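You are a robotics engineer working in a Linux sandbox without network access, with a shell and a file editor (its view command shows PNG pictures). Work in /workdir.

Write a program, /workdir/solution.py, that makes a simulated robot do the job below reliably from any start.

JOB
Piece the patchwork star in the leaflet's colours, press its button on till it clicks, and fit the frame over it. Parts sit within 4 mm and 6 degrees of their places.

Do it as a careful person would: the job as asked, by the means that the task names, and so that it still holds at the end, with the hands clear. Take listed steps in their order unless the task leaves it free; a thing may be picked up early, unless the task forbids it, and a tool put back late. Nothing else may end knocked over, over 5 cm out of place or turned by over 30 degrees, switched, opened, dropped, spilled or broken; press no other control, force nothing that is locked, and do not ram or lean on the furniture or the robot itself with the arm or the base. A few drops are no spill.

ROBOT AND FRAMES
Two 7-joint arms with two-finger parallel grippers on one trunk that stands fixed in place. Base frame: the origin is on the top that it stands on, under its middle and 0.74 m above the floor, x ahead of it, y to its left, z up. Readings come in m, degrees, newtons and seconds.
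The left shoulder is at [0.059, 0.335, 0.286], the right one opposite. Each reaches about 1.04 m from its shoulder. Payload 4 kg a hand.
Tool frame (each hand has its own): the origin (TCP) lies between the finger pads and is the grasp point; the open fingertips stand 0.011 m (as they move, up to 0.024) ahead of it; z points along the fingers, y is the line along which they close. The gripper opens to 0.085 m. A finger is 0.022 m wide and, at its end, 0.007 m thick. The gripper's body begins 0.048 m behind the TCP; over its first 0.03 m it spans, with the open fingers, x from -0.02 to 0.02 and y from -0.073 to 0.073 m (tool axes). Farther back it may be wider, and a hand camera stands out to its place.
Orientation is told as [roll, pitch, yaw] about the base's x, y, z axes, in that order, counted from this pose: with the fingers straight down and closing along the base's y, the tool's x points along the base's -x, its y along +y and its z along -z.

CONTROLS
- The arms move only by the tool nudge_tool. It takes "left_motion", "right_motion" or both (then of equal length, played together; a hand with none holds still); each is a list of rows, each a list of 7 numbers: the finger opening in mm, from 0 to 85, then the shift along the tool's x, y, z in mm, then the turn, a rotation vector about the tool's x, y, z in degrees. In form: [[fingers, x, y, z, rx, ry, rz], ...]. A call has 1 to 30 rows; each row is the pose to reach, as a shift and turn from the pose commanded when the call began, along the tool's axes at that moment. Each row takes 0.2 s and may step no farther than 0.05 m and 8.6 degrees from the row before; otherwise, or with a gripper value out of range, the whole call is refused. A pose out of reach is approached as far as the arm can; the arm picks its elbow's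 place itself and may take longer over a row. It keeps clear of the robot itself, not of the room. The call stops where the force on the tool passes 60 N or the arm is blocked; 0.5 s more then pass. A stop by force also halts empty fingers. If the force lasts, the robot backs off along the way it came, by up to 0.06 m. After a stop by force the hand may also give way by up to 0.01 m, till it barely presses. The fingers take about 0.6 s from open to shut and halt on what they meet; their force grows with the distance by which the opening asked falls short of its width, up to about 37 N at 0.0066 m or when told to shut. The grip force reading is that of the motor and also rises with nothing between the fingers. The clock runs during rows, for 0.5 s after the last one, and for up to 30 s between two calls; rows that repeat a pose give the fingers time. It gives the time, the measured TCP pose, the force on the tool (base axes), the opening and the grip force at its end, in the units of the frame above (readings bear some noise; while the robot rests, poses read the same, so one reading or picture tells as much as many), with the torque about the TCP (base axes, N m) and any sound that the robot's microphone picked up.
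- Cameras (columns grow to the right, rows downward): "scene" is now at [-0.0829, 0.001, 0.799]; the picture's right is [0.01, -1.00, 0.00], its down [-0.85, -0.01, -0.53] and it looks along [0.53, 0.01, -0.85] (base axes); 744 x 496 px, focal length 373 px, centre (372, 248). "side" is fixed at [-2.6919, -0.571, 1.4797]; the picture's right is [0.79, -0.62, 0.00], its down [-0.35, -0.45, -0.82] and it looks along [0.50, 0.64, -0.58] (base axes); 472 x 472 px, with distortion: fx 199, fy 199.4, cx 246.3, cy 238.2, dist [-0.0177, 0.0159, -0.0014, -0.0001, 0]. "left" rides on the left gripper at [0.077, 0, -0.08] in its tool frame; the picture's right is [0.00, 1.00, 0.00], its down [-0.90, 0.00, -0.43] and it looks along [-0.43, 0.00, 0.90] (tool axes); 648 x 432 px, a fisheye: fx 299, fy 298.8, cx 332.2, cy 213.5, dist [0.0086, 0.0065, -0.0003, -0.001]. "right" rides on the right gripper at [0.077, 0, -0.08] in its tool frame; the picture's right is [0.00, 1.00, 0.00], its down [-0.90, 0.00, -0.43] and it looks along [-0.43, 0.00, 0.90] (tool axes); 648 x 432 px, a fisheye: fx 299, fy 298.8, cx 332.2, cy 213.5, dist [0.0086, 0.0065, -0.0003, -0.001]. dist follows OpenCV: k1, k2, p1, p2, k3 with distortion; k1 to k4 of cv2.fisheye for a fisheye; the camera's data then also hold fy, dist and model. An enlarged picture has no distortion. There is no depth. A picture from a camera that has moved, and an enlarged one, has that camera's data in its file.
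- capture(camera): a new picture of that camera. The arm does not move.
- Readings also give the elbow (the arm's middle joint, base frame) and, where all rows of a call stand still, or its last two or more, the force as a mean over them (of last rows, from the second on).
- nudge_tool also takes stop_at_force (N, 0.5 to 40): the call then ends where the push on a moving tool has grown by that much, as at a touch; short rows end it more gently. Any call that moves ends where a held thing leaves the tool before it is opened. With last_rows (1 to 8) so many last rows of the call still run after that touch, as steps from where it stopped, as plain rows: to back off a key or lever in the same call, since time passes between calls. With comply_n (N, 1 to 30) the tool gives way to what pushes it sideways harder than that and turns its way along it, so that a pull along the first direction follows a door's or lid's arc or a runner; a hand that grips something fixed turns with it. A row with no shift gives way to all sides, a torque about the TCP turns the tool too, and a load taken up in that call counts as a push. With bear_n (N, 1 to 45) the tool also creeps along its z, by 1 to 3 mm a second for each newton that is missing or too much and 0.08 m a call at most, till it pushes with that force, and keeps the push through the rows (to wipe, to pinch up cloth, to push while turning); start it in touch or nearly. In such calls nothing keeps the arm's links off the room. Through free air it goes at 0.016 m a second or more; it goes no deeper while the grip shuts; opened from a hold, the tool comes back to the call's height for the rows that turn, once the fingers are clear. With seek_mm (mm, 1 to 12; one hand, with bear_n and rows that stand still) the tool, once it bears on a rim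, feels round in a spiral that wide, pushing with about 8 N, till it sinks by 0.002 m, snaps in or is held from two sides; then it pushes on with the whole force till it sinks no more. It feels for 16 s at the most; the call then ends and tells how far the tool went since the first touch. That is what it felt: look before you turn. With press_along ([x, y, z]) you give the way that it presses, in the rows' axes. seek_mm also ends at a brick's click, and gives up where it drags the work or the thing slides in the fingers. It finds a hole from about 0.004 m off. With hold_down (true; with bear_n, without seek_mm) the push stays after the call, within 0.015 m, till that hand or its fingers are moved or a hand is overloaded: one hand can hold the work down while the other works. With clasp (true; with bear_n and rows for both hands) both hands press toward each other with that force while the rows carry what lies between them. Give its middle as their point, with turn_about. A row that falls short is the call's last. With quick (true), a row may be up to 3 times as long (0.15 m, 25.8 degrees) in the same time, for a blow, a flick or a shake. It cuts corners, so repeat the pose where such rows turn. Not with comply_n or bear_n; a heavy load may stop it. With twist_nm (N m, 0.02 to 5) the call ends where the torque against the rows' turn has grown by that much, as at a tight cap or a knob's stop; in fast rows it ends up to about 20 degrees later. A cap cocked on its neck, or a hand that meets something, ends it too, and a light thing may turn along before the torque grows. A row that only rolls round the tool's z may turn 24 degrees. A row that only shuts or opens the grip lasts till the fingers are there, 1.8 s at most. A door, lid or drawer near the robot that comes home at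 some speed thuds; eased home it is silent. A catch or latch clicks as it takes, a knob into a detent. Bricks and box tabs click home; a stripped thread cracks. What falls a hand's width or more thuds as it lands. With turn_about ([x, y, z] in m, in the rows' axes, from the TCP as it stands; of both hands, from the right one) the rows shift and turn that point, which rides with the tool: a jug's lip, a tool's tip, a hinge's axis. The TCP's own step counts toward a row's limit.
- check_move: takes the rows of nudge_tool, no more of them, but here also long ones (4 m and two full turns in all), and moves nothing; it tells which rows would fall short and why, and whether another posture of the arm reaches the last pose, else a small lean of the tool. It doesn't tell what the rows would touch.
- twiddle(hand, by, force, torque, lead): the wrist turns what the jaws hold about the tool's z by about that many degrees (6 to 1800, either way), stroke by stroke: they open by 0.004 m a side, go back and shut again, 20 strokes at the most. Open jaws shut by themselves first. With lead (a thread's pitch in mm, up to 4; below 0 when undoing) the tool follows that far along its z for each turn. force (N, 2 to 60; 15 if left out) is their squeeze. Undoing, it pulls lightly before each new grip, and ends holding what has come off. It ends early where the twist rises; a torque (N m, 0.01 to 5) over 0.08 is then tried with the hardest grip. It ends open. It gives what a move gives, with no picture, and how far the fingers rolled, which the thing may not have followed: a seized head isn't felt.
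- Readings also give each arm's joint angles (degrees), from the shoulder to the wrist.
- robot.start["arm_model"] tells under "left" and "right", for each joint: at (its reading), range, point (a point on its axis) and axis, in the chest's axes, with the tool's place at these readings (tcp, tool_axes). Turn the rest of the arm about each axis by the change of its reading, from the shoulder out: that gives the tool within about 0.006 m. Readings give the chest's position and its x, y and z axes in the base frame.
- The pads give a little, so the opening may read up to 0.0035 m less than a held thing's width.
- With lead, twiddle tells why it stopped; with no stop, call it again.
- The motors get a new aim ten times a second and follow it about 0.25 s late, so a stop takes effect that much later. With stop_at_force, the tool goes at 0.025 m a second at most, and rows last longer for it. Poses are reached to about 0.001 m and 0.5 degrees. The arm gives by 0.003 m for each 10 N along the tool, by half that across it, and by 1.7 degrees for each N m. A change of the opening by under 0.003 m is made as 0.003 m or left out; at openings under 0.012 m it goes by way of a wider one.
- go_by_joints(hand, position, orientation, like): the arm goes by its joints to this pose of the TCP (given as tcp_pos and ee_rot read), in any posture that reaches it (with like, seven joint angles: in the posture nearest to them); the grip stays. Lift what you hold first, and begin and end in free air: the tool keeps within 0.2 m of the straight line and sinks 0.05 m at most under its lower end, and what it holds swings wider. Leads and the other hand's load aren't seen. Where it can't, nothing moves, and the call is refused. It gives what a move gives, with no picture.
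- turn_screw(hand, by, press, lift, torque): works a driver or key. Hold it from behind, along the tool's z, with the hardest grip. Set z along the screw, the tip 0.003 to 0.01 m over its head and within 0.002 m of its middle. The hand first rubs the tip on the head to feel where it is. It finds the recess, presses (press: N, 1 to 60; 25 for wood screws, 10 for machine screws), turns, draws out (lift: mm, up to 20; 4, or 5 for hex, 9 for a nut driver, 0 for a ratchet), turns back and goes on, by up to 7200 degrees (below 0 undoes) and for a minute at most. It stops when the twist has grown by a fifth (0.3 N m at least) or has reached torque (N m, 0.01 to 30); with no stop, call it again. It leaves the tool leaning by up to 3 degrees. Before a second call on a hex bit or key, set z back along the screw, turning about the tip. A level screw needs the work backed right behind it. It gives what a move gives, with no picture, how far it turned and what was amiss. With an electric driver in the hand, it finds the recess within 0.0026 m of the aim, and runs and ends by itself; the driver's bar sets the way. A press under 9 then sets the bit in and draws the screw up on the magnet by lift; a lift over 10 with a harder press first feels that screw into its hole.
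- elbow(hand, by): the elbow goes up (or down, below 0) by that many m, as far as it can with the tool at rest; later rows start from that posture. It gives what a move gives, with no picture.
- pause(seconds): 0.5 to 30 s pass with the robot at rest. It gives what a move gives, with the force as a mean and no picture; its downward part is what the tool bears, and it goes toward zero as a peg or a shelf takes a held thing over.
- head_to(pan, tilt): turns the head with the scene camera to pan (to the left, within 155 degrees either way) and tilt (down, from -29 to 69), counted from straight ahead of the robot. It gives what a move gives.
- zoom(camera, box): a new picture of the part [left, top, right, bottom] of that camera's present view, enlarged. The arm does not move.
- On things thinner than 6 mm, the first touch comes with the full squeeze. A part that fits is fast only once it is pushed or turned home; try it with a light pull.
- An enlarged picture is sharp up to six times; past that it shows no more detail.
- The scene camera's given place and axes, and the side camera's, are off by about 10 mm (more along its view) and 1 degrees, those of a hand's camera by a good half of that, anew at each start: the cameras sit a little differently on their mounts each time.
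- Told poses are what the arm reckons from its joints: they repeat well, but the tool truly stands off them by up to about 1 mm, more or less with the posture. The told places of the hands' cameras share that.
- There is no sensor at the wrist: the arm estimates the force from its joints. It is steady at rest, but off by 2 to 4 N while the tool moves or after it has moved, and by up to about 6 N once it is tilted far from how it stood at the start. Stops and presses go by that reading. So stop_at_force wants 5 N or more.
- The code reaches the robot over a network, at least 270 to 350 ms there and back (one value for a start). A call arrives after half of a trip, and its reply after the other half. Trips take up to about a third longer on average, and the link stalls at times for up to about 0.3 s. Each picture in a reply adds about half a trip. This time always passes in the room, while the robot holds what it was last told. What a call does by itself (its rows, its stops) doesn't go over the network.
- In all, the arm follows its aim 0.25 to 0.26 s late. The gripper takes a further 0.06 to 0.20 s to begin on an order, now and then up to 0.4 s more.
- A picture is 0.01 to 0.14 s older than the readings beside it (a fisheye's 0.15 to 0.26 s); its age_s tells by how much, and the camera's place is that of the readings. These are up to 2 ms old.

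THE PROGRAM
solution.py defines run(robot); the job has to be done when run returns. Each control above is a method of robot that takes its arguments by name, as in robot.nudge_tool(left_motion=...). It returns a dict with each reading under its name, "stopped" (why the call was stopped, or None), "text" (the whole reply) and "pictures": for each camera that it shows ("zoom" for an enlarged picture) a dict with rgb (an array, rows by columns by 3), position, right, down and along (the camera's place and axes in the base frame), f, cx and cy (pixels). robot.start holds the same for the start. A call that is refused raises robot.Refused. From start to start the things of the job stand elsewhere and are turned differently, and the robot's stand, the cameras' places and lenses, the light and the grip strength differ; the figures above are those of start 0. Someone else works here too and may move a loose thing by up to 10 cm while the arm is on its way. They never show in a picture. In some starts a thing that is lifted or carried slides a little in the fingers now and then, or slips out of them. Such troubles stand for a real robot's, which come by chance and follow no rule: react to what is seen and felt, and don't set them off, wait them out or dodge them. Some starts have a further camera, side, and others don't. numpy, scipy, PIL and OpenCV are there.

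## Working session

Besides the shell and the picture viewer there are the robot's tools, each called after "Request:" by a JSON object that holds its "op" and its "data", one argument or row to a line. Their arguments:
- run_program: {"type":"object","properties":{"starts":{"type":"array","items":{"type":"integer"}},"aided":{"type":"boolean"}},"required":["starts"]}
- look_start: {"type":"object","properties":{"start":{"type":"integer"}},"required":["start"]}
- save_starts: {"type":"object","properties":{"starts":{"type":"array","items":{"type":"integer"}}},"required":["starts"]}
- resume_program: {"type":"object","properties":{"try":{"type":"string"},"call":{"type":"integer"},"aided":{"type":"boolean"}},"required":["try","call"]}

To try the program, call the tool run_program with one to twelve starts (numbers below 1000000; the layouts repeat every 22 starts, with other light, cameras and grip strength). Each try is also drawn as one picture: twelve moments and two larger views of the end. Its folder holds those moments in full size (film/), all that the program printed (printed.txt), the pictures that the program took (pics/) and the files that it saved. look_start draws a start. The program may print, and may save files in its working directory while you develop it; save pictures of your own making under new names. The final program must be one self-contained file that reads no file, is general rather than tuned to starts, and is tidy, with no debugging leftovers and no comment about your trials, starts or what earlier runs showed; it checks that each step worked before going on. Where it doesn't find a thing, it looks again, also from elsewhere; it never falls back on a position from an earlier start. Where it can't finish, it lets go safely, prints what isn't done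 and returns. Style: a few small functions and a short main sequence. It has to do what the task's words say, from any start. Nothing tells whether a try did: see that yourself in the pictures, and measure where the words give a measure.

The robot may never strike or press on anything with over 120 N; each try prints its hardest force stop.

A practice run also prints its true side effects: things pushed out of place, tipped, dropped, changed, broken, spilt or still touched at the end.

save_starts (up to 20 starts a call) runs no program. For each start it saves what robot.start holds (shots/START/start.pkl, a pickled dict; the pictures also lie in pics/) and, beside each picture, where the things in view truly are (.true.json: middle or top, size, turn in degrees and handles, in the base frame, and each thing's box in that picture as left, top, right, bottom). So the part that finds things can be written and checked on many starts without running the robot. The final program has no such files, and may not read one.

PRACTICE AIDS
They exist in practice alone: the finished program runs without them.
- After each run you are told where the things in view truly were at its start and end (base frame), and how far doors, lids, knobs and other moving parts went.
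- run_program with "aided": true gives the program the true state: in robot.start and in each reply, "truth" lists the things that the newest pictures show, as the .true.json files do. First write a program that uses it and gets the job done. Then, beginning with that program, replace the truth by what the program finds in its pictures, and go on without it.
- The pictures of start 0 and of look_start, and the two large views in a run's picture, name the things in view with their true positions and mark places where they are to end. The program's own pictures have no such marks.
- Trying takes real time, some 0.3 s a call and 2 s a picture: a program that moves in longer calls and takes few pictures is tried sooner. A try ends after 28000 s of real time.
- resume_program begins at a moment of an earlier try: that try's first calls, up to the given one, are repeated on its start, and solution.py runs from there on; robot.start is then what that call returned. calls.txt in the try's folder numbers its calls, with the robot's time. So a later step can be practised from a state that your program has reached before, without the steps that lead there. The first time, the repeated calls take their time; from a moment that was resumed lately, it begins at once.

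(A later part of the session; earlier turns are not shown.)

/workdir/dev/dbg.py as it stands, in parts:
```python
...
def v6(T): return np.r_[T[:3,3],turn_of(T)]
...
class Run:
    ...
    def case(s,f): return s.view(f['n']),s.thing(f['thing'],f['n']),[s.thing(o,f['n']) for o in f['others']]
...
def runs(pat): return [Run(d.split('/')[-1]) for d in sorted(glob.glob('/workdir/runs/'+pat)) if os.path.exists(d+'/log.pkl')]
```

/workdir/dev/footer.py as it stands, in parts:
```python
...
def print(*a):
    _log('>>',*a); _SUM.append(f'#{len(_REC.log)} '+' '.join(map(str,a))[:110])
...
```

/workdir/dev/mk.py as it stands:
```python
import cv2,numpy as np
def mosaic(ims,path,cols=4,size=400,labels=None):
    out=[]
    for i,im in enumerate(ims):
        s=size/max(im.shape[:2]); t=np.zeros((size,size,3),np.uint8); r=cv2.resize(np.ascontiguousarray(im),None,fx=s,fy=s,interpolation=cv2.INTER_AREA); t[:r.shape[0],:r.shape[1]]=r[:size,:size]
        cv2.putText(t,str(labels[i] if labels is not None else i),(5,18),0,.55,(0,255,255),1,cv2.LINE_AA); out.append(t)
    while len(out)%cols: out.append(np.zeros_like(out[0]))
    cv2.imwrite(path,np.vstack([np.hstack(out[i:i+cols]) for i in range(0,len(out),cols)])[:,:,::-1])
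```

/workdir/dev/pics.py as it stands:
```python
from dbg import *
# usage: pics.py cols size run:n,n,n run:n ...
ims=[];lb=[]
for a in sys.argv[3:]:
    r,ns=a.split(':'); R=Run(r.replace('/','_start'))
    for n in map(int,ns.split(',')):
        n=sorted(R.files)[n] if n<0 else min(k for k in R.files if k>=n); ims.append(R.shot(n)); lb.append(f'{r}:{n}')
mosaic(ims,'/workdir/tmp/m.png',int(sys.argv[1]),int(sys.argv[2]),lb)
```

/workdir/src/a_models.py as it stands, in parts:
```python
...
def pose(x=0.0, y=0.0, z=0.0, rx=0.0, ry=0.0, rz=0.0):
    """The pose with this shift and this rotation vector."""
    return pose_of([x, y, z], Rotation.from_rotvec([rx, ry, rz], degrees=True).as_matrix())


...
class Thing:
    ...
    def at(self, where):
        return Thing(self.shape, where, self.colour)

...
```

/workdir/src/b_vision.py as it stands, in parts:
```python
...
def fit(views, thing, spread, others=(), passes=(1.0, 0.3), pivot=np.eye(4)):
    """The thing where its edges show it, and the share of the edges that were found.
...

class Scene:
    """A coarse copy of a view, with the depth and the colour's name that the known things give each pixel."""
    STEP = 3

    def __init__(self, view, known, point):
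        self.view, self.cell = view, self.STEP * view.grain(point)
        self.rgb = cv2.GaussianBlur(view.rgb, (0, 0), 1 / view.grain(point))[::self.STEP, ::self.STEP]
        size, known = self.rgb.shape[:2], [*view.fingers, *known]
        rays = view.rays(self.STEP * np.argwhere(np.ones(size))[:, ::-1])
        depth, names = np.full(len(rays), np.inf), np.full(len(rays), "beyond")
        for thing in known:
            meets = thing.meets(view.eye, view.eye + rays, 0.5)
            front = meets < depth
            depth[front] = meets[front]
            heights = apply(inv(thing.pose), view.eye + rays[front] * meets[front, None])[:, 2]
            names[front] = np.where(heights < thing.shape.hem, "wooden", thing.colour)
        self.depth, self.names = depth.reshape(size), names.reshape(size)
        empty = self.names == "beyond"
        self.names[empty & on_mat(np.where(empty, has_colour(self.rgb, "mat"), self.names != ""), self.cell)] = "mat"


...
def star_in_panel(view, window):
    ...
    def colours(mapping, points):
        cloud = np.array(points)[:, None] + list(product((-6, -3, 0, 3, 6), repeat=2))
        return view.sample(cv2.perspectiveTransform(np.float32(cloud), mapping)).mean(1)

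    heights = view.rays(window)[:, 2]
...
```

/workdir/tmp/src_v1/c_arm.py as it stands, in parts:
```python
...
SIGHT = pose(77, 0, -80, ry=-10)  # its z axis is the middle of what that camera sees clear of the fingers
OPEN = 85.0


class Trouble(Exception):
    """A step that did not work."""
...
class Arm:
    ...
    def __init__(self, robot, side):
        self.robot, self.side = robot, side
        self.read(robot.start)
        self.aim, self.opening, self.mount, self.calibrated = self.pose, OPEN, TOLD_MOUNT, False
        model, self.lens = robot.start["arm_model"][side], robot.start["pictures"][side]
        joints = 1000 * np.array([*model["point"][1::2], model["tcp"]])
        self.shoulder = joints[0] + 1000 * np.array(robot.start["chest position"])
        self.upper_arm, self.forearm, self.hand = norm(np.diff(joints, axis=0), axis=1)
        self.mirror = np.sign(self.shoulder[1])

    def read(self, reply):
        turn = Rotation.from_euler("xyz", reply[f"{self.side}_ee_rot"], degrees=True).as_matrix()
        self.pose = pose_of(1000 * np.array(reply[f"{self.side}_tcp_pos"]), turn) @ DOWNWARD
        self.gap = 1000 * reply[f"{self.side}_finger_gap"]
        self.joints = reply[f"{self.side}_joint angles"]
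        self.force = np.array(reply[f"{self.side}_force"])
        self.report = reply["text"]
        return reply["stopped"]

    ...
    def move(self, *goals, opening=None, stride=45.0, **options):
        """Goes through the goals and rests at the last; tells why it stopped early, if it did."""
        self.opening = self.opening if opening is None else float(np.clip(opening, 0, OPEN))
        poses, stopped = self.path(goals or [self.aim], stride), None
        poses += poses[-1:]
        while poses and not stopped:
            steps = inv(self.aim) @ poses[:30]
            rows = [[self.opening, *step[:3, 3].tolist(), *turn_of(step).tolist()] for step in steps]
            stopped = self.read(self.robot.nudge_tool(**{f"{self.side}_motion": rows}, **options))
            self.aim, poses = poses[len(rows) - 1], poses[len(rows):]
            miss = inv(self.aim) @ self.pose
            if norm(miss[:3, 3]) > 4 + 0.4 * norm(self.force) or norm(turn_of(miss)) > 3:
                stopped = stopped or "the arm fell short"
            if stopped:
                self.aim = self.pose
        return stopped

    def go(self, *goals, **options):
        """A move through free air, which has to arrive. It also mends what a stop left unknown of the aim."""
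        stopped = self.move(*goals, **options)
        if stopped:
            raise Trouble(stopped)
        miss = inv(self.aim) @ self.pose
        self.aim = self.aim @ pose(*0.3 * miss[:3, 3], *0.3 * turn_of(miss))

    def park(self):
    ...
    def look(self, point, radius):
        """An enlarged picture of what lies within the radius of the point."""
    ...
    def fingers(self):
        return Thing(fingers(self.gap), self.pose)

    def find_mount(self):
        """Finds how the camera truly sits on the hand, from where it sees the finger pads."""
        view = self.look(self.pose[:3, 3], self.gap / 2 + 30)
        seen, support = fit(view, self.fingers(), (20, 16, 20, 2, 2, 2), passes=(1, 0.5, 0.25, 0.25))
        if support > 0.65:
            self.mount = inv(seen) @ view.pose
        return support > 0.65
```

View /workdir/tmp/m.png

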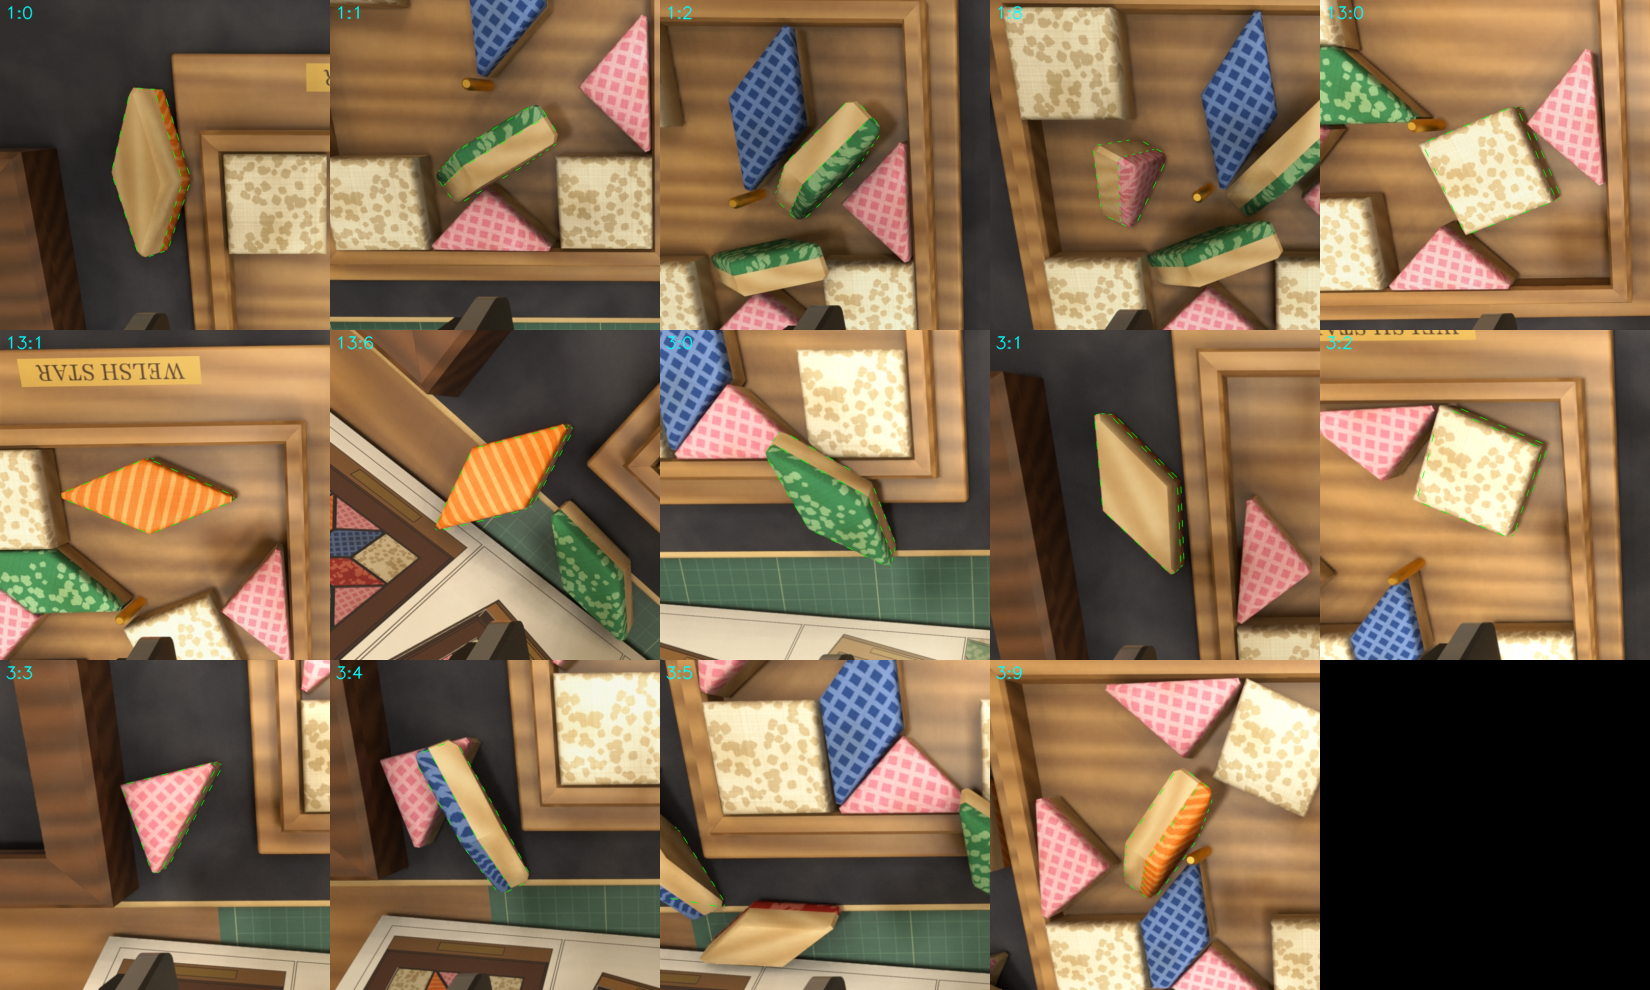

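```bash
cd /workdir
cat > dev/t4.py <<'EOF'
from dbg import *
R=runs('015*')
for nm in ('square','triangle','diamond','button','frame'):
    A=[];W=[]
    for r in R:
        for f in r.fits:
            if f['who']=='misfit' and f['thing'][0]==nm: A.append(np.r_[v6(inv(f['thing'][2])@f['T']),f['s']]); W.append(f"{r.name[9:]}:{f['n']}")
    A=np.array(A); print(nm,len(A),'med',np.median(A,0),'sd',A.std(0))
    for a,w in zip(A,W):
        if norm(a[:2])>2.5 or abs(a[5])>3 or a[6]<.45: print('    ',w,a)
EOF
./py t4.py; ./show 015/4 95 135
```

```text
square 44 med [-0.04 -0.11 -0.27 -0.07  0.02 -0.09  0.79] sd [0.89 0.99 1.27 1.45 0.52 0.59 0.06]
     0:31 [ 1.15 -2.29  1.12  0.27 -0.    0.02  0.46]
     12:70 [ 1.75  2.03  2.15 -1.81 -0.31 -0.28  0.77]
triangle 40 med [-1.13  0.78 -0.33  0.56  0.03 -0.34  0.71] sd [1.58 1.29 1.89 0.91 1.49 2.03 0.09]
     10:111 [-2.78  0.02 -0.32  0.37  1.32 -0.08  0.72]
     10:137 [-2.8   2.06  0.31  0.92  0.12 -4.52  0.81]
     11:96 [-4.07  1.04 -5.31  1.73 -2.22 -1.14  0.6 ]
     11:109 [-1.    2.77 -0.32 -0.04 -0.02  1.16  0.77]
     12:83 [-3.01  1.01 -0.79  0.88  1.28  0.04  0.72]
     12:109 [-2.14  2.74  6.11 -2.21  1.41 -0.29  0.6 ]
     12:122 [-0.39 -0.75  0.03  0.61 -5.84  3.4   0.69]
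     13:83 [-1.52  0.55 -0.18  0.61  0.06 -3.43  0.7 ]
     13:122 [-2.48  1.22  0.3   0.58  0.03 -2.58  0.77]
     14:97 [-3.84  0.28 -0.54  0.96  1.21 -0.62  0.7 ]
     14:123 [-0.98  2.3  -0.29 -0.26 -0.12 -1.83  0.78]
     4:96 [-2.71  2.82 -5.98 -1.21 -2.56 -0.44  0.59]
     4:109 [-1.52  2.8   0.31 -0.16  0.03  2.63  0.74]
     4:122 [ 0.6  -2.76  0.75  0.48  0.78 -4.79  0.38]
     6:83 [-4.08  2.24 -3.46 -0.9  -1.59  0.2   0.71]
     6:109 [-4.28  1.14  0.95 -0.06 -0.77  4.49  0.81]
     6:122 [ 1.67  2.85 -0.49  1.32 -1.41  0.22  0.87]
     7:137 [ 1.48 -2.56  4.67 -2.8  -0.86 -0.39  0.58]
     7:150 [-3.87 -0.11 -0.47  0.54 -3.01 -4.96  0.76]
     8:156 [-3.94  0.13 -0.02  0.24  0.23  0.    0.75]
     9:83 [-1.33  2.47 -0.69  0.88  1.05 -1.62  0.71]
     9:96 [-2.58 -0.14 -0.92  1.35  1.49  0.52  0.68]
     9:109 [-3.3   0.91  0.06  0.31 -0.58 -4.21  0.76]
diamond 65 med [-0.21  0.17 -0.51 -0.06  0.04 -0.15  0.8 ] sd [0.86 1.1  0.86 1.19 0.49 0.87 0.07]
     11:174 [-1.16  3.13 -0.26  0.36  0.12  0.65  0.77]
     11:200 [-1.21  3.22 -0.87 -0.37  0.16  0.03  0.55]
     13:148 [-2.13  1.91 -0.04 -0.18 -0.28 -0.09  0.83]
     14:188 [-1.24  2.53 -0.23 -0.46  0.7  -0.5   0.78]
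button 7 med [ 0.13 -0.24  2.01  0.08  0.06 -1.35  0.81] sd [0.31 0.27 0.21 0.14 0.07 0.97 0.01]
frame 4 med [ 0.15 -0.08  0.49  0.2  -0.04  0.01  0.74] sd [0.5  0.37 0.25 0.12 0.04 0.11 0.02]
#95 t178.2 l n2 g42 [427.6 133.9 95.4] [0.0 8.6 -134.7] F [1.5 -0.4 0.8] gap 43.2 OFF [-0.1 -0.9 0.4][0.1 -0.0 0.2]
#96 fit misfit pink triangle s=0.59 [429.7 133.0 15.4] yaw 134.6 tilt 2.8 d [-2.7 2.8 -6.0 -1.2 -2.6 -0.4]
#97 t182.5 l n14 g50 [807.5 205.6 93.4] [0.0 -16.0 -44.8] F [0.0 0.9 0.2] gap 50.0 OFF [0.4 0.1 -0.6][0.0 0.0 0.2]
#98 fit measure pink triangle s=0.72 [811.9 201.4 9.4] yaw 45.0 tilt 0.0 d [1.5 0.1 0.0 0.0 0.0 -0.0]
#98 fit measure pink triangle s=0.47 [802.0 209.2 21.4] yaw 45.0 tilt 0.0 d [0.0 2.0 0.0 0.0 0.0 0.0]
#98 fit measure pink triangle s=0.36 [797.3 210.2 41.4] yaw 44.9 tilt 0.0 d [0.0 -5.5 0.0 0.0 0.0 -0.1]
#98 fit measure pink triangle s=0.70 [812.0 201.4 9.2] yaw 45.0 tilt 0.0 d [0.6 0.0 0.0 0.0 0.0 -0.0]
#99 t185.2 l n2 g50 [807.3 206.5 60.1] [0.0 -15.9 -44.9] F [-0.1 -0.7 0.0] gap 50.0 OFF [-0.1 0.5 -1.5][0.1 0.1 0.1]
#100 t187.2 l n6 g50 [806.9 205.7 43.6] [0.0 -16.0 -44.9] F [0.3 -0.9 0.0] gap 50.0 OFF [-0.5 -0.3 -0.0][-0.0 -0.0 0.1]
#101 t189.2 l n2 g26 [807.1 205.8 44.0] [0.1 -16.1 -44.9] F [0.5 -0.9 0.4] gap 34.4 OFF [-0.2 -0.1 0.4][-0.0 -0.1 0.1]
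#102 t195.4 l n27 g26 [434.6 37.8 94.4] [0.2 -15.9 134.8] F [1.3 0.5 1.0] gap 34.4 OFF [0.2 1.2 0.8][-0.2 0.1 -0.2]
#103 fit measure_load pink triangle s=0.61 [428.0 44.2 57.6] yaw -135.8 tilt 1.4 d [0.1 -2.8 -2.5 -1.4 -0.2 -0.6]
#104 fit measure_tray wooden tray s=0.62 [477.7 89.3 21.0] yaw 44.9 tilt 0.0 d [0.1 0.2 -0.4 0.0 0.0 -0.1]
#105 t197.9 l n2 g26 [435.8 36.3 88.0] [-0.2 -14.8 135.5] F [0.6 0.5 0.6] gap 34.4 OFF [0.6 0.5 0.2][0.1 0.3 -0.1]
#106 t201.1 l n11 g26 [434.9 36.0 61.2] [-0.2 -14.2 135.5] F [1.0 -0.2 1.1] gap 34.4 OFF [-0.3 0.2 0.4][-0.3 -0.2 -0.1]
#107 t202.6 l n2 g42 [434.9 36.0 61.2] [-0.2 -14.2 135.5] F [1.2 -0.3 1.3] gap 42.8 OFF [-0.3 0.2 0.4][-0.3 -0.2 -0.1]
#108 t203.9 l n2 g42 [434.4 35.8 94.5] [-0.2 -14.5 135.5] F [0.5 0.4 -0.7] gap 42.8 OFF [-0.8 -0.0 0.7][-0.1 0.0 -0.1]
#109 fit misfit pink triangle s=0.74 [432.8 40.5 21.3] yaw -132.4 tilt 0.2 d [-1.5 2.8 0.3 -0.2 0.0 2.6]
#110 t207.9 l n12 g50 [852.4 255.4 92.2] [0.1 24.0 134.8] F [0.3 -0.5 -1.5] gap 50.8 OFF [-0.0 0.2 0.3][-0.1 0.1 -0.2]
#111 fit measure pink triangle s=0.60 [860.3 249.4 9.0] yaw 45.0 tilt 0.0 d [0.8 -0.2 0.0 0.0 0.0 0.0]
#111 fit measure pink triangle s=0.52 [859.5 248.6 21.0] yaw 45.0 tilt 0.0 d [0.5 4.2 0.0 0.0 0.0 -0.0]
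#111 fit measure pink triangle s=0.53 [865.4 239.9 41.0] yaw 45.0 tilt 0.0 d [0.3 -0.8 0.0 0.0 0.0 -0.0]
#111 fit measure pink triangle s=0.61 [860.3 249.4 9.2] yaw 45.1 tilt 0.0 d [1.5 -0.2 0.0 0.0 0.0 0.1]
#112 t210.9 l n2 g50 [853.5 256.2 60.1] [0.0 24.0 134.9] F [0.4 1.0 0.3] gap 50.8 OFF [-0.1 0.1 -0.3][-0.0 -0.0 -0.2]
#113 t213.0 l n6 g50 [853.5 256.6 42.4] [0.0 24.0 135.3] F [0.5 -0.9 0.1] gap 50.8 OFF [-0.1 0.5 0.0][-0.0 0.0 0.2]
#114 t215.2 l n2 g26 [853.9 256.3 43.2] [-0.1 24.1 135.3] F [0.4 -0.7 0.1] gap 34.4 OFF [0.3 0.0 0.8][-0.0 -0.1 0.2]
#115 t219.2 l n16 g26 [532.4 47.5 92.3] [-0.2 24.0 45.0] F [0.7 -0.5 -1.9] gap 34.4 OFF [0.2 -0.5 0.1][-0.1 -0.1 0.1]
#116 fit measure_load pink triangle s=0.57 [526.6 41.5 59.2] yaw -44.8 tilt 3.8 d [0.0 1.1 0.0 3.7 -0.3 0.1]
#117 fit measure_tray wooden tray s=0.76 [478.3 89.2 20.7] yaw 45.0 tilt 0.0 d [0.4 -0.5 -0.3 0.0 0.0 0.1]
#118 t221.7 l n2 g26 [534.8 49.0 83.4] [0.3 27.8 45.1] F [-0.1 -0.3 -1.7] gap 34.4 OFF [0.3 -0.1 0.3][-0.1 -0.1 0.1]
#119 t224.3 l n9 g26 [535.2 49.3 60.5] [0.1 27.8 45.1] F [0.8 0.5 0.3] gap 34.4 OFF [0.7 0.2 0.9][-0.2 -0.2 0.2]
#120 t225.8 l n2 g42 [535.0 49.1 59.7] [0.1 27.8 45.1] F [0.0 0.6 -0.3] gap 42.8 OFF [0.5 -0.0 0.1][-0.2 -0.2 0.2]
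#121 t227.1 l n2 g42 [534.3 48.8 90.9] [0.1 27.8 45.1] F [-0.4 -1.0 -2.3] gap 42.8 OFF [-0.2 -0.3 0.4][-0.2 -0.2 0.2]
#122 fit misfit pink triangle s=0.38 [524.7 38.9 21.4] yaw -49.8 tilt 0.9 d [0.6 -2.8 0.8 0.5 0.8 -4.8]
>> Trouble: the pink triangle is not in its place
#123 t229.2 l n2 g51 [534.3 48.9 90.4] [0.2 27.8 45.1] F [-0.5 -0.9 -2.2] gap 50.8 OFF [-0.2 -0.1 -0.2][-0.1 -0.1 0.1]
#124 t230.4 l n2 g51 [535.1 48.8 115.7] [0.1 27.7 45.1] F [0.0 0.3 -1.2] gap 50.8 OFF [0.6 -0.2 0.1][-0.1 -0.2 0.1]
#125 t234.1 l n14 g85 [434.9 133.1 268.6] [-0.2 10.1 134.8] F [0.4 -0.5 -2.6] gap 84.8 OFF [0.4 0.1 0.1][0.1 -0.2 -0.2]
#126 fit tray_in wooden tray s=0.68 [478.4 88.9 21.4] yaw 45.0 tilt 0.0 d [-0.9 1.9 0.7 0.0 0.0 0.0]
#126 fit tray_in wooden tray s=0.58 [478.4 89.0 21.3] yaw 135.0 tilt 0.0 d [12.9 -10.2 0.7 0.0 0.0 0.0]
#126 fit tray_in wooden tray s=0.51 [493.9 73.4 21.5] yaw -135.0 tilt 0.0 d [0.8 -1.9 0.8 0.0 0.0 0.0]
#126 fit tray_in wooden tray s=0.59 [478.4 89.0 21.2] yaw -45.0 tilt 0.0 d [-12.9 -11.8 0.6 0.0 0.0 0.0]
#127 t238.6 l n8 g85 [668.5 309.3 317.1] [0.0 9.9 134.8] F [0.8 -1.3 0.7] gap 84.8 OFF [0.7 -0.3 -0.1][0.1 0.1 -0.2]
#129 t245.8 l n8 g85 [462.9 104.0 316.9] [-0.1 9.9 134.8] F [0.8 -1.0 0.0] gap 84.8 OFF [0.0 -0.4 -0.3][0.1 0.0 -0.2]
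#131 t252.9 l n8 g85 [258.2 -101.2 317.3] [0.0 9.9 134.8] F [0.4 -0.2 -0.6] gap 84.8 OFF [0.3 -0.5 0.1][0.1 0.1 -0.2]
>> Trouble: the fingers cannot get at the pink triangle
#133 t258.9 l n2 g85 [258.4 -100.9 317.5] [0.0 10.0 134.8] F [0.3 -0.3 -0.6] gap 84.8 OFF [0.4 -0.1 0.3][-0.0 -0.0 -0.2]
#134 t260.2 l n2 g85 [258.6 -100.4 342.9] [0.0 10.0 134.8] F [-0.3 0.4 -0.6] gap 84.8 OFF [0.6 0.4 0.7][-0.0 -0.0 -0.2]
#135 t262.8 l n8 g85 [434.5 132.9 268.9] [0.0 9.9 135.2] F [-0.2 -0.8 -0.2] gap 84.8 OFF [-0.1 0.2 -0.3][0.1 0.1 0.2]
```

```bash
cd /workdir && ./show 015/10 221 225; ./show 015/12 128 132; ./show 015/12 216 220; ./show 015/12 205 209
```

```text
#221 t402.3 l n17 g26 [520.8 72.4 94.1] [0.0 -0.1 135.2] F [-1.1 0.2 0.6] gap 34.4 OFF [0.8 0.5 0.2][0.1 0.1 0.0]
#222 fit measure_load orange diamond s=0.85 [520.6 72.7 58.7] yaw 157.3 tilt 0.4 d [0.2 -0.2 -0.2 -0.4 0.0 -0.4]
#223 fit measure_tray wooden tray s=0.65 [477.2 89.8 20.6] yaw 45.2 tilt 0.0 d [0.2 0.2 -0.1 0.0 0.0 -0.0]
#224 t404.6 l n2 g26 [519.8 71.8 86.1] [0.3 0.4 135.6] F [-0.5 0.0 1.4] gap 34.4 OFF [-0.0 -0.6 0.3][-0.1 -0.2 0.0]
#225 t407.2 l n9 g26 [520.6 72.5 72.5] [0.3 0.3 135.6] F [-0.7 -0.5 0.0] gap 34.4 FORCE row 9 OFF [0.0 0.0 0.0][-0.0 -0.0 -0.0]
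>> Trouble: the orange diamond does not go in
#128 t237.3 l n18 g26 [496.1 131.1 94.5] [0.3 0.2 -135.4] F [-2.1 -0.2 -0.1] gap 34.4 OFF [0.9 -0.4 0.6][-0.1 -0.4 -0.4]
#129 fit measure_load red diamond s=0.85 [496.3 131.8 59.7] yaw -113.1 tilt 0.0 d [-0.7 -0.3 0.3 -0.4 -0.1 -0.2]
#130 fit measure_tray wooden tray s=0.72 [477.4 88.7 21.3] yaw 45.0 tilt 0.0 d [-0.1 -0.0 0.6 0.0 0.0 -0.0]
#131 t239.8 l n2 g26 [494.9 130.7 86.5] [0.2 0.2 -135.0] F [-0.9 0.6 1.4] gap 34.4 OFF [0.5 -0.1 0.2][-0.1 0.1 -0.0]
#132 t242.2 l n8 g26 [495.1 130.3 72.5] [0.2 0.2 -135.0] F [-1.6 -0.5 0.7] gap 34.4 FORCE row 8 OFF [0.0 0.0 0.0][0.0 0.0 -0.0]
>> Trouble: the red diamond does not go in
#216 t393.5 l n16 g26 [495.0 46.2 94.1] [-0.2 0.0 90.3] F [-2.2 2.2 -0.5] gap 34.4 OFF [0.0 -0.1 -0.8][0.0 -0.2 0.3]
#217 fit measure_load blue diamond s=0.84 [494.7 46.4 59.9] yaw 113.0 tilt 0.5 d [0.4 0.3 1.0 -0.1 -0.5 0.2]
#218 fit measure_tray wooden tray s=0.73 [477.2 88.9 21.6] yaw 45.0 tilt 0.0 d [-0.1 0.0 -0.1 0.0 0.0 -0.0]
#219 t396.0 l n2 g26 [494.8 47.5 86.6] [-0.2 0.5 89.8] F [-1.4 1.2 1.9] gap 34.4 OFF [-0.2 0.4 0.4][-0.0 -0.1 0.1]
#220 t398.4 l n8 g26 [494.9 47.0 72.4] [-0.5 0.3 89.8] F [-0.1 0.0 1.6] gap 34.4 FORCE row 8 OFF [0.0 0.0 0.0][0.0 -0.0 0.0]
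>> Trouble: the blue diamond does not go in
#205 fit measure_tray wooden tray s=0.70 [477.3 89.0 21.7] yaw 45.0 tilt 0.0 d [0.3 -0.1 0.3 0.0 0.0 -0.0]
#206 t374.5 l n2 g26 [459.3 45.6 88.1] [-0.4 -0.2 89.7] F [-1.1 -0.4 1.2] gap 34.4 OFF [-0.1 -0.3 0.4][0.0 0.0 0.0]
#207 t377.2 l n9 g26 [459.6 45.6 66.6] [-0.4 -0.2 89.7] F [-0.3 0.7 1.1] gap 34.4 OFF [0.2 -0.3 0.4][0.0 0.0 0.0]
#208 t378.6 l n2 g42 [459.7 45.6 66.7] [-0.4 -0.2 89.7] F [-0.3 0.7 1.4] gap 42.4 OFF [0.3 -0.3 0.5][0.0 0.0 0.0]
#209 t379.9 l n2 g42 [459.7 45.8 96.1] [-0.5 -0.2 89.7] F [-1.6 0.7 0.9] gap 42.4 OFF [0.3 -0.1 0.4][0.0 -0.1 0.0]
```

```bash
cd /workdir && ./py pics.py 3 520 015/4:128,130,132 015/8:200,202,204
```

```text
(no output)
```

View /workdir/tmp/m.png

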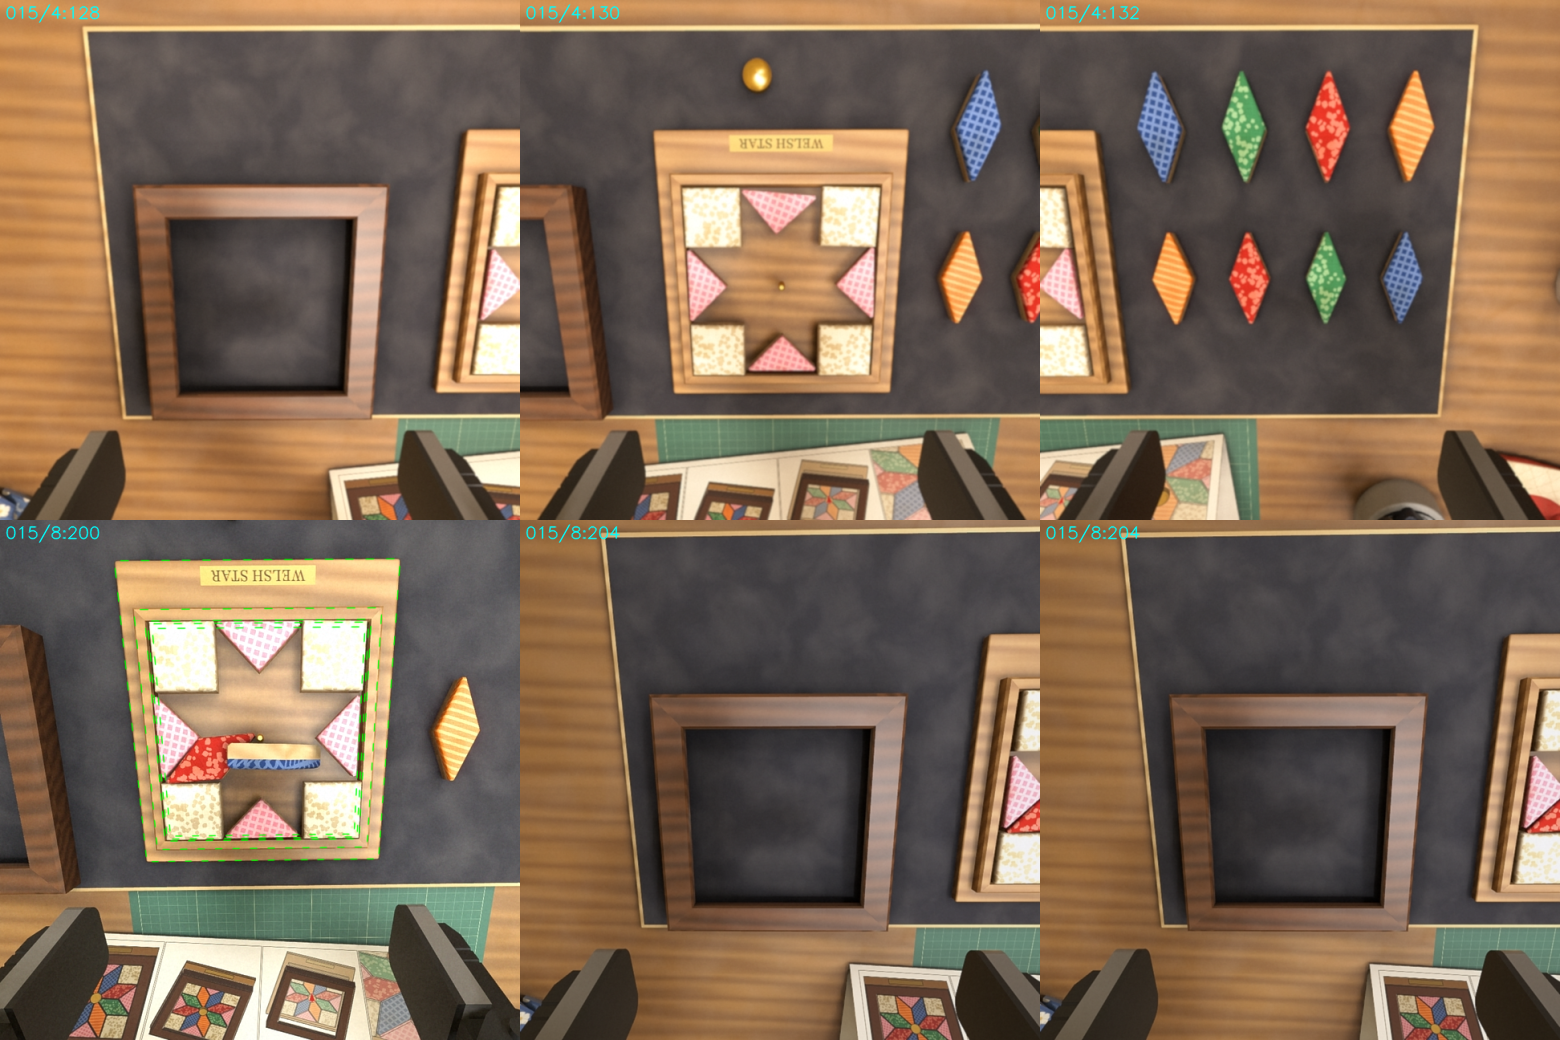

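```bash
cd /workdir
python3 - <<'EOF'
import re
p='/workdir/src/c_arm.py'; s=open(p).read()
s=s.replace('''        self.robot, self.side = robot, side
''','''        self.robot, self.side, self.clicked = robot, side, False
''')
s=s.replace('''        self.report = reply["text"]
''','''        self.clicked |= any(sound in str(reply.get("heard")) for sound in ("snap", "click"))
''')
s=s.replace('''        stopped = self.move(*goals, **options)
        if stopped:
            raise Trouble(stopped)
''','''        stopped = self.move(*goals, **options)
        if stopped == FELL_SHORT:
            stopped = self.move(*goals[-1:], **options)
        if stopped:
            raise Trouble(stopped)
''')
s=s.replace('stopped or "the arm fell short"','stopped or FELL_SHORT').replace('OPEN = 85.0\n','OPEN = 85.0\nFELL_SHORT = "the arm fell short"\n')
s=s[:s.index('        return view\n')]+'''        view.fingers = [Thing(fingers(self.gap), self.pose)]
        return view

    def find_mount(self):
        """Finds how the camera truly sits on the hand, from where it sees the finger pads."""
        view = self.look(self.pose[:3, 3], self.gap / 2 + 30)
        told = view.fingers.pop()
        guesses = [told.at(told.pose @ pose(x, 0, z)) for x, z in product((-10, 0, 10), repeat=2)]
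        seen, support = best_fit([view], guesses, (12, 16, 12, 2, 2, 2), passes=(1, 0.5, 0.25, 0.25))
        if support > 0.65:
            self.mount = inv(seen.pose) @ view.pose
        return support > 0.65
'''
open(p,'w').write(s)
p='/workdir/src/b_vision.py'; s=open(p).read()
s=s.replace('''class Scene:''','''def best_fit(views, guesses, spread, others=(), **options):
    return max((fit(views, guess, spread, others, **options) for guess in guesses), key=lambda found: found[1])


class Scene:''')
open(p,'w').write(s)
EOF
cat > dev/t5.py <<'EOF'
from dbg import *
for r in runs('015*'):
    for n,e in enumerate(r.L):
        if e and 'heard' in e[2].get('text',''): print(r.name,n,repr(e[2].get('heard')),[l for l in e[2]['text'].split('\n') if 'heard' in l])
    for f in r.fits:
        if f['who']=='find_mount':
            v,t,o=r.case(f); t0=time.time()
            res=[fit([v],t.at(t.pose@pose(x,0,z)),(12,16,12,2,2,2),passes=(1,.5,.25,.25)) for x,z in product((-10,0,10),repeat=2)]
            b=max(res,key=lambda x:x[1])
            print(r.name,f['n'],'old %.2f'%f['s'],np.array([x[1] for x in res]),v6(inv(t.pose)@b[0].pose),'%.1fs'%(time.time()-t0))
EOF
./py t5.py
```

```text
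015_start0 6 old 0.86 [0.34 0.33 0.36 0.86 0.5  0.26 0.86 0.49 0.36] [ 11.21  -0.53 -12.25   0.09  -0.61   0.1 ] 0.9s
015_start10 281 'snap' ['heard: snap']
015_start10 6 old 0.86 [0.3  0.34 0.86 0.86 0.86 0.39 0.86 0.86 0.34] [ 5.71  3.59 -5.9  -0.22 -0.25 -0.18] 0.9s
015_start11 242 'snap' ['heard: snap']
015_start11 6 old 0.84 [0.63 0.84 0.84 0.84 0.84 0.84 0.84 0.84 0.4 ] [-3.36  6.87  4.91 -0.68  0.26  0.4 ] 0.9s
015_start12 289 'snap' ['heard: snap']
015_start12 6 old 0.89 [0.89 0.89 0.89 0.89 0.89 0.64 0.89 0.89 0.33] [-4.25 -0.97  1.12  0.05  0.26 -0.55] 1.0s
015_start13 242 'snap' ['heard: snap']
015_start13 6 old 0.78 [0.53 0.78 0.78 0.78 0.78 0.78 0.78 0.78 0.78] [ 1.17  3.55  0.65  0.26 -0.57 -0.46] 1.0s
015_start14 257 'snap' ['heard: snap']
015_start14 6 old 0.85 [0.85 0.85 0.85 0.85 0.85 0.48 0.85 0.85 0.63] [-0.24  3.25 -2.25  0.23 -0.2  -0.09] 1.0s
015_start19 6 old 0.25 [0.82 0.51 0.26 0.82 0.5  0.24 0.81 0.24 0.29] [  1.37   0.86 -15.28  -0.23  -0.01   0.48] 0.9s
015_start19 8 old 0.49 [0.81 0.5  0.28 0.8  0.5  0.33 0.8  0.3  0.34] [  1.39   0.89 -15.27  -0.14  -0.15   0.48] 0.9s
015_start4 6 old 0.78 [0.28 0.78 0.78 0.34 0.78 0.78 0.42 0.78 0.5 ] [-5.12  0.1   9.99 -0.01  0.04  0.  ] 0.9s
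015_start6 242 'snap' ['heard: snap']
015_start6 6 old 0.83 [0.54 0.83 0.83 0.83 0.83 0.83 0.83 0.83 0.83] [-8.6   0.5   4.37 -0.35 -0.56  0.09] 0.8s
015_start7 6 old 0.82 [0.82 0.82 0.82 0.82 0.73 0.73 0.82 0.63 0.73] [-0.7  -2.05 -4.27 -0.03 -0.06 -0.23] 0.9s
015_start7 274 old 0.82 [0.35 0.52 0.38 0.84 0.5  0.52 0.58 0.51 0.51] [  6.3    2.84 -14.81  -0.16  -0.05  -0.64] 0.8s
015_start8 6 old 0.87 [0.31 0.32 0.43 0.87 0.86 0.21 0.86 0.86 0.49] [  6.52   6.44 -11.09  -0.72  -0.3   -0.25] 0.8s
015_start8 186 old 0.89 [0.31 0.29 0.32 0.89 0.89 0.89 0.89 0.89 0.49] [ 9.5  -7.2  -2.64  0.27  0.16 -0.39] 0.8s
015_start9 242 'snap' ['heard: snap']
015_start9 6 old 0.85 [0.85 0.85 0.42 0.85 0.85 0.43 0.85 0.85 0.3 ] [ 1.18 -1.77 -6.32 -0.44 -0.77 -0.36] 1.0s
```

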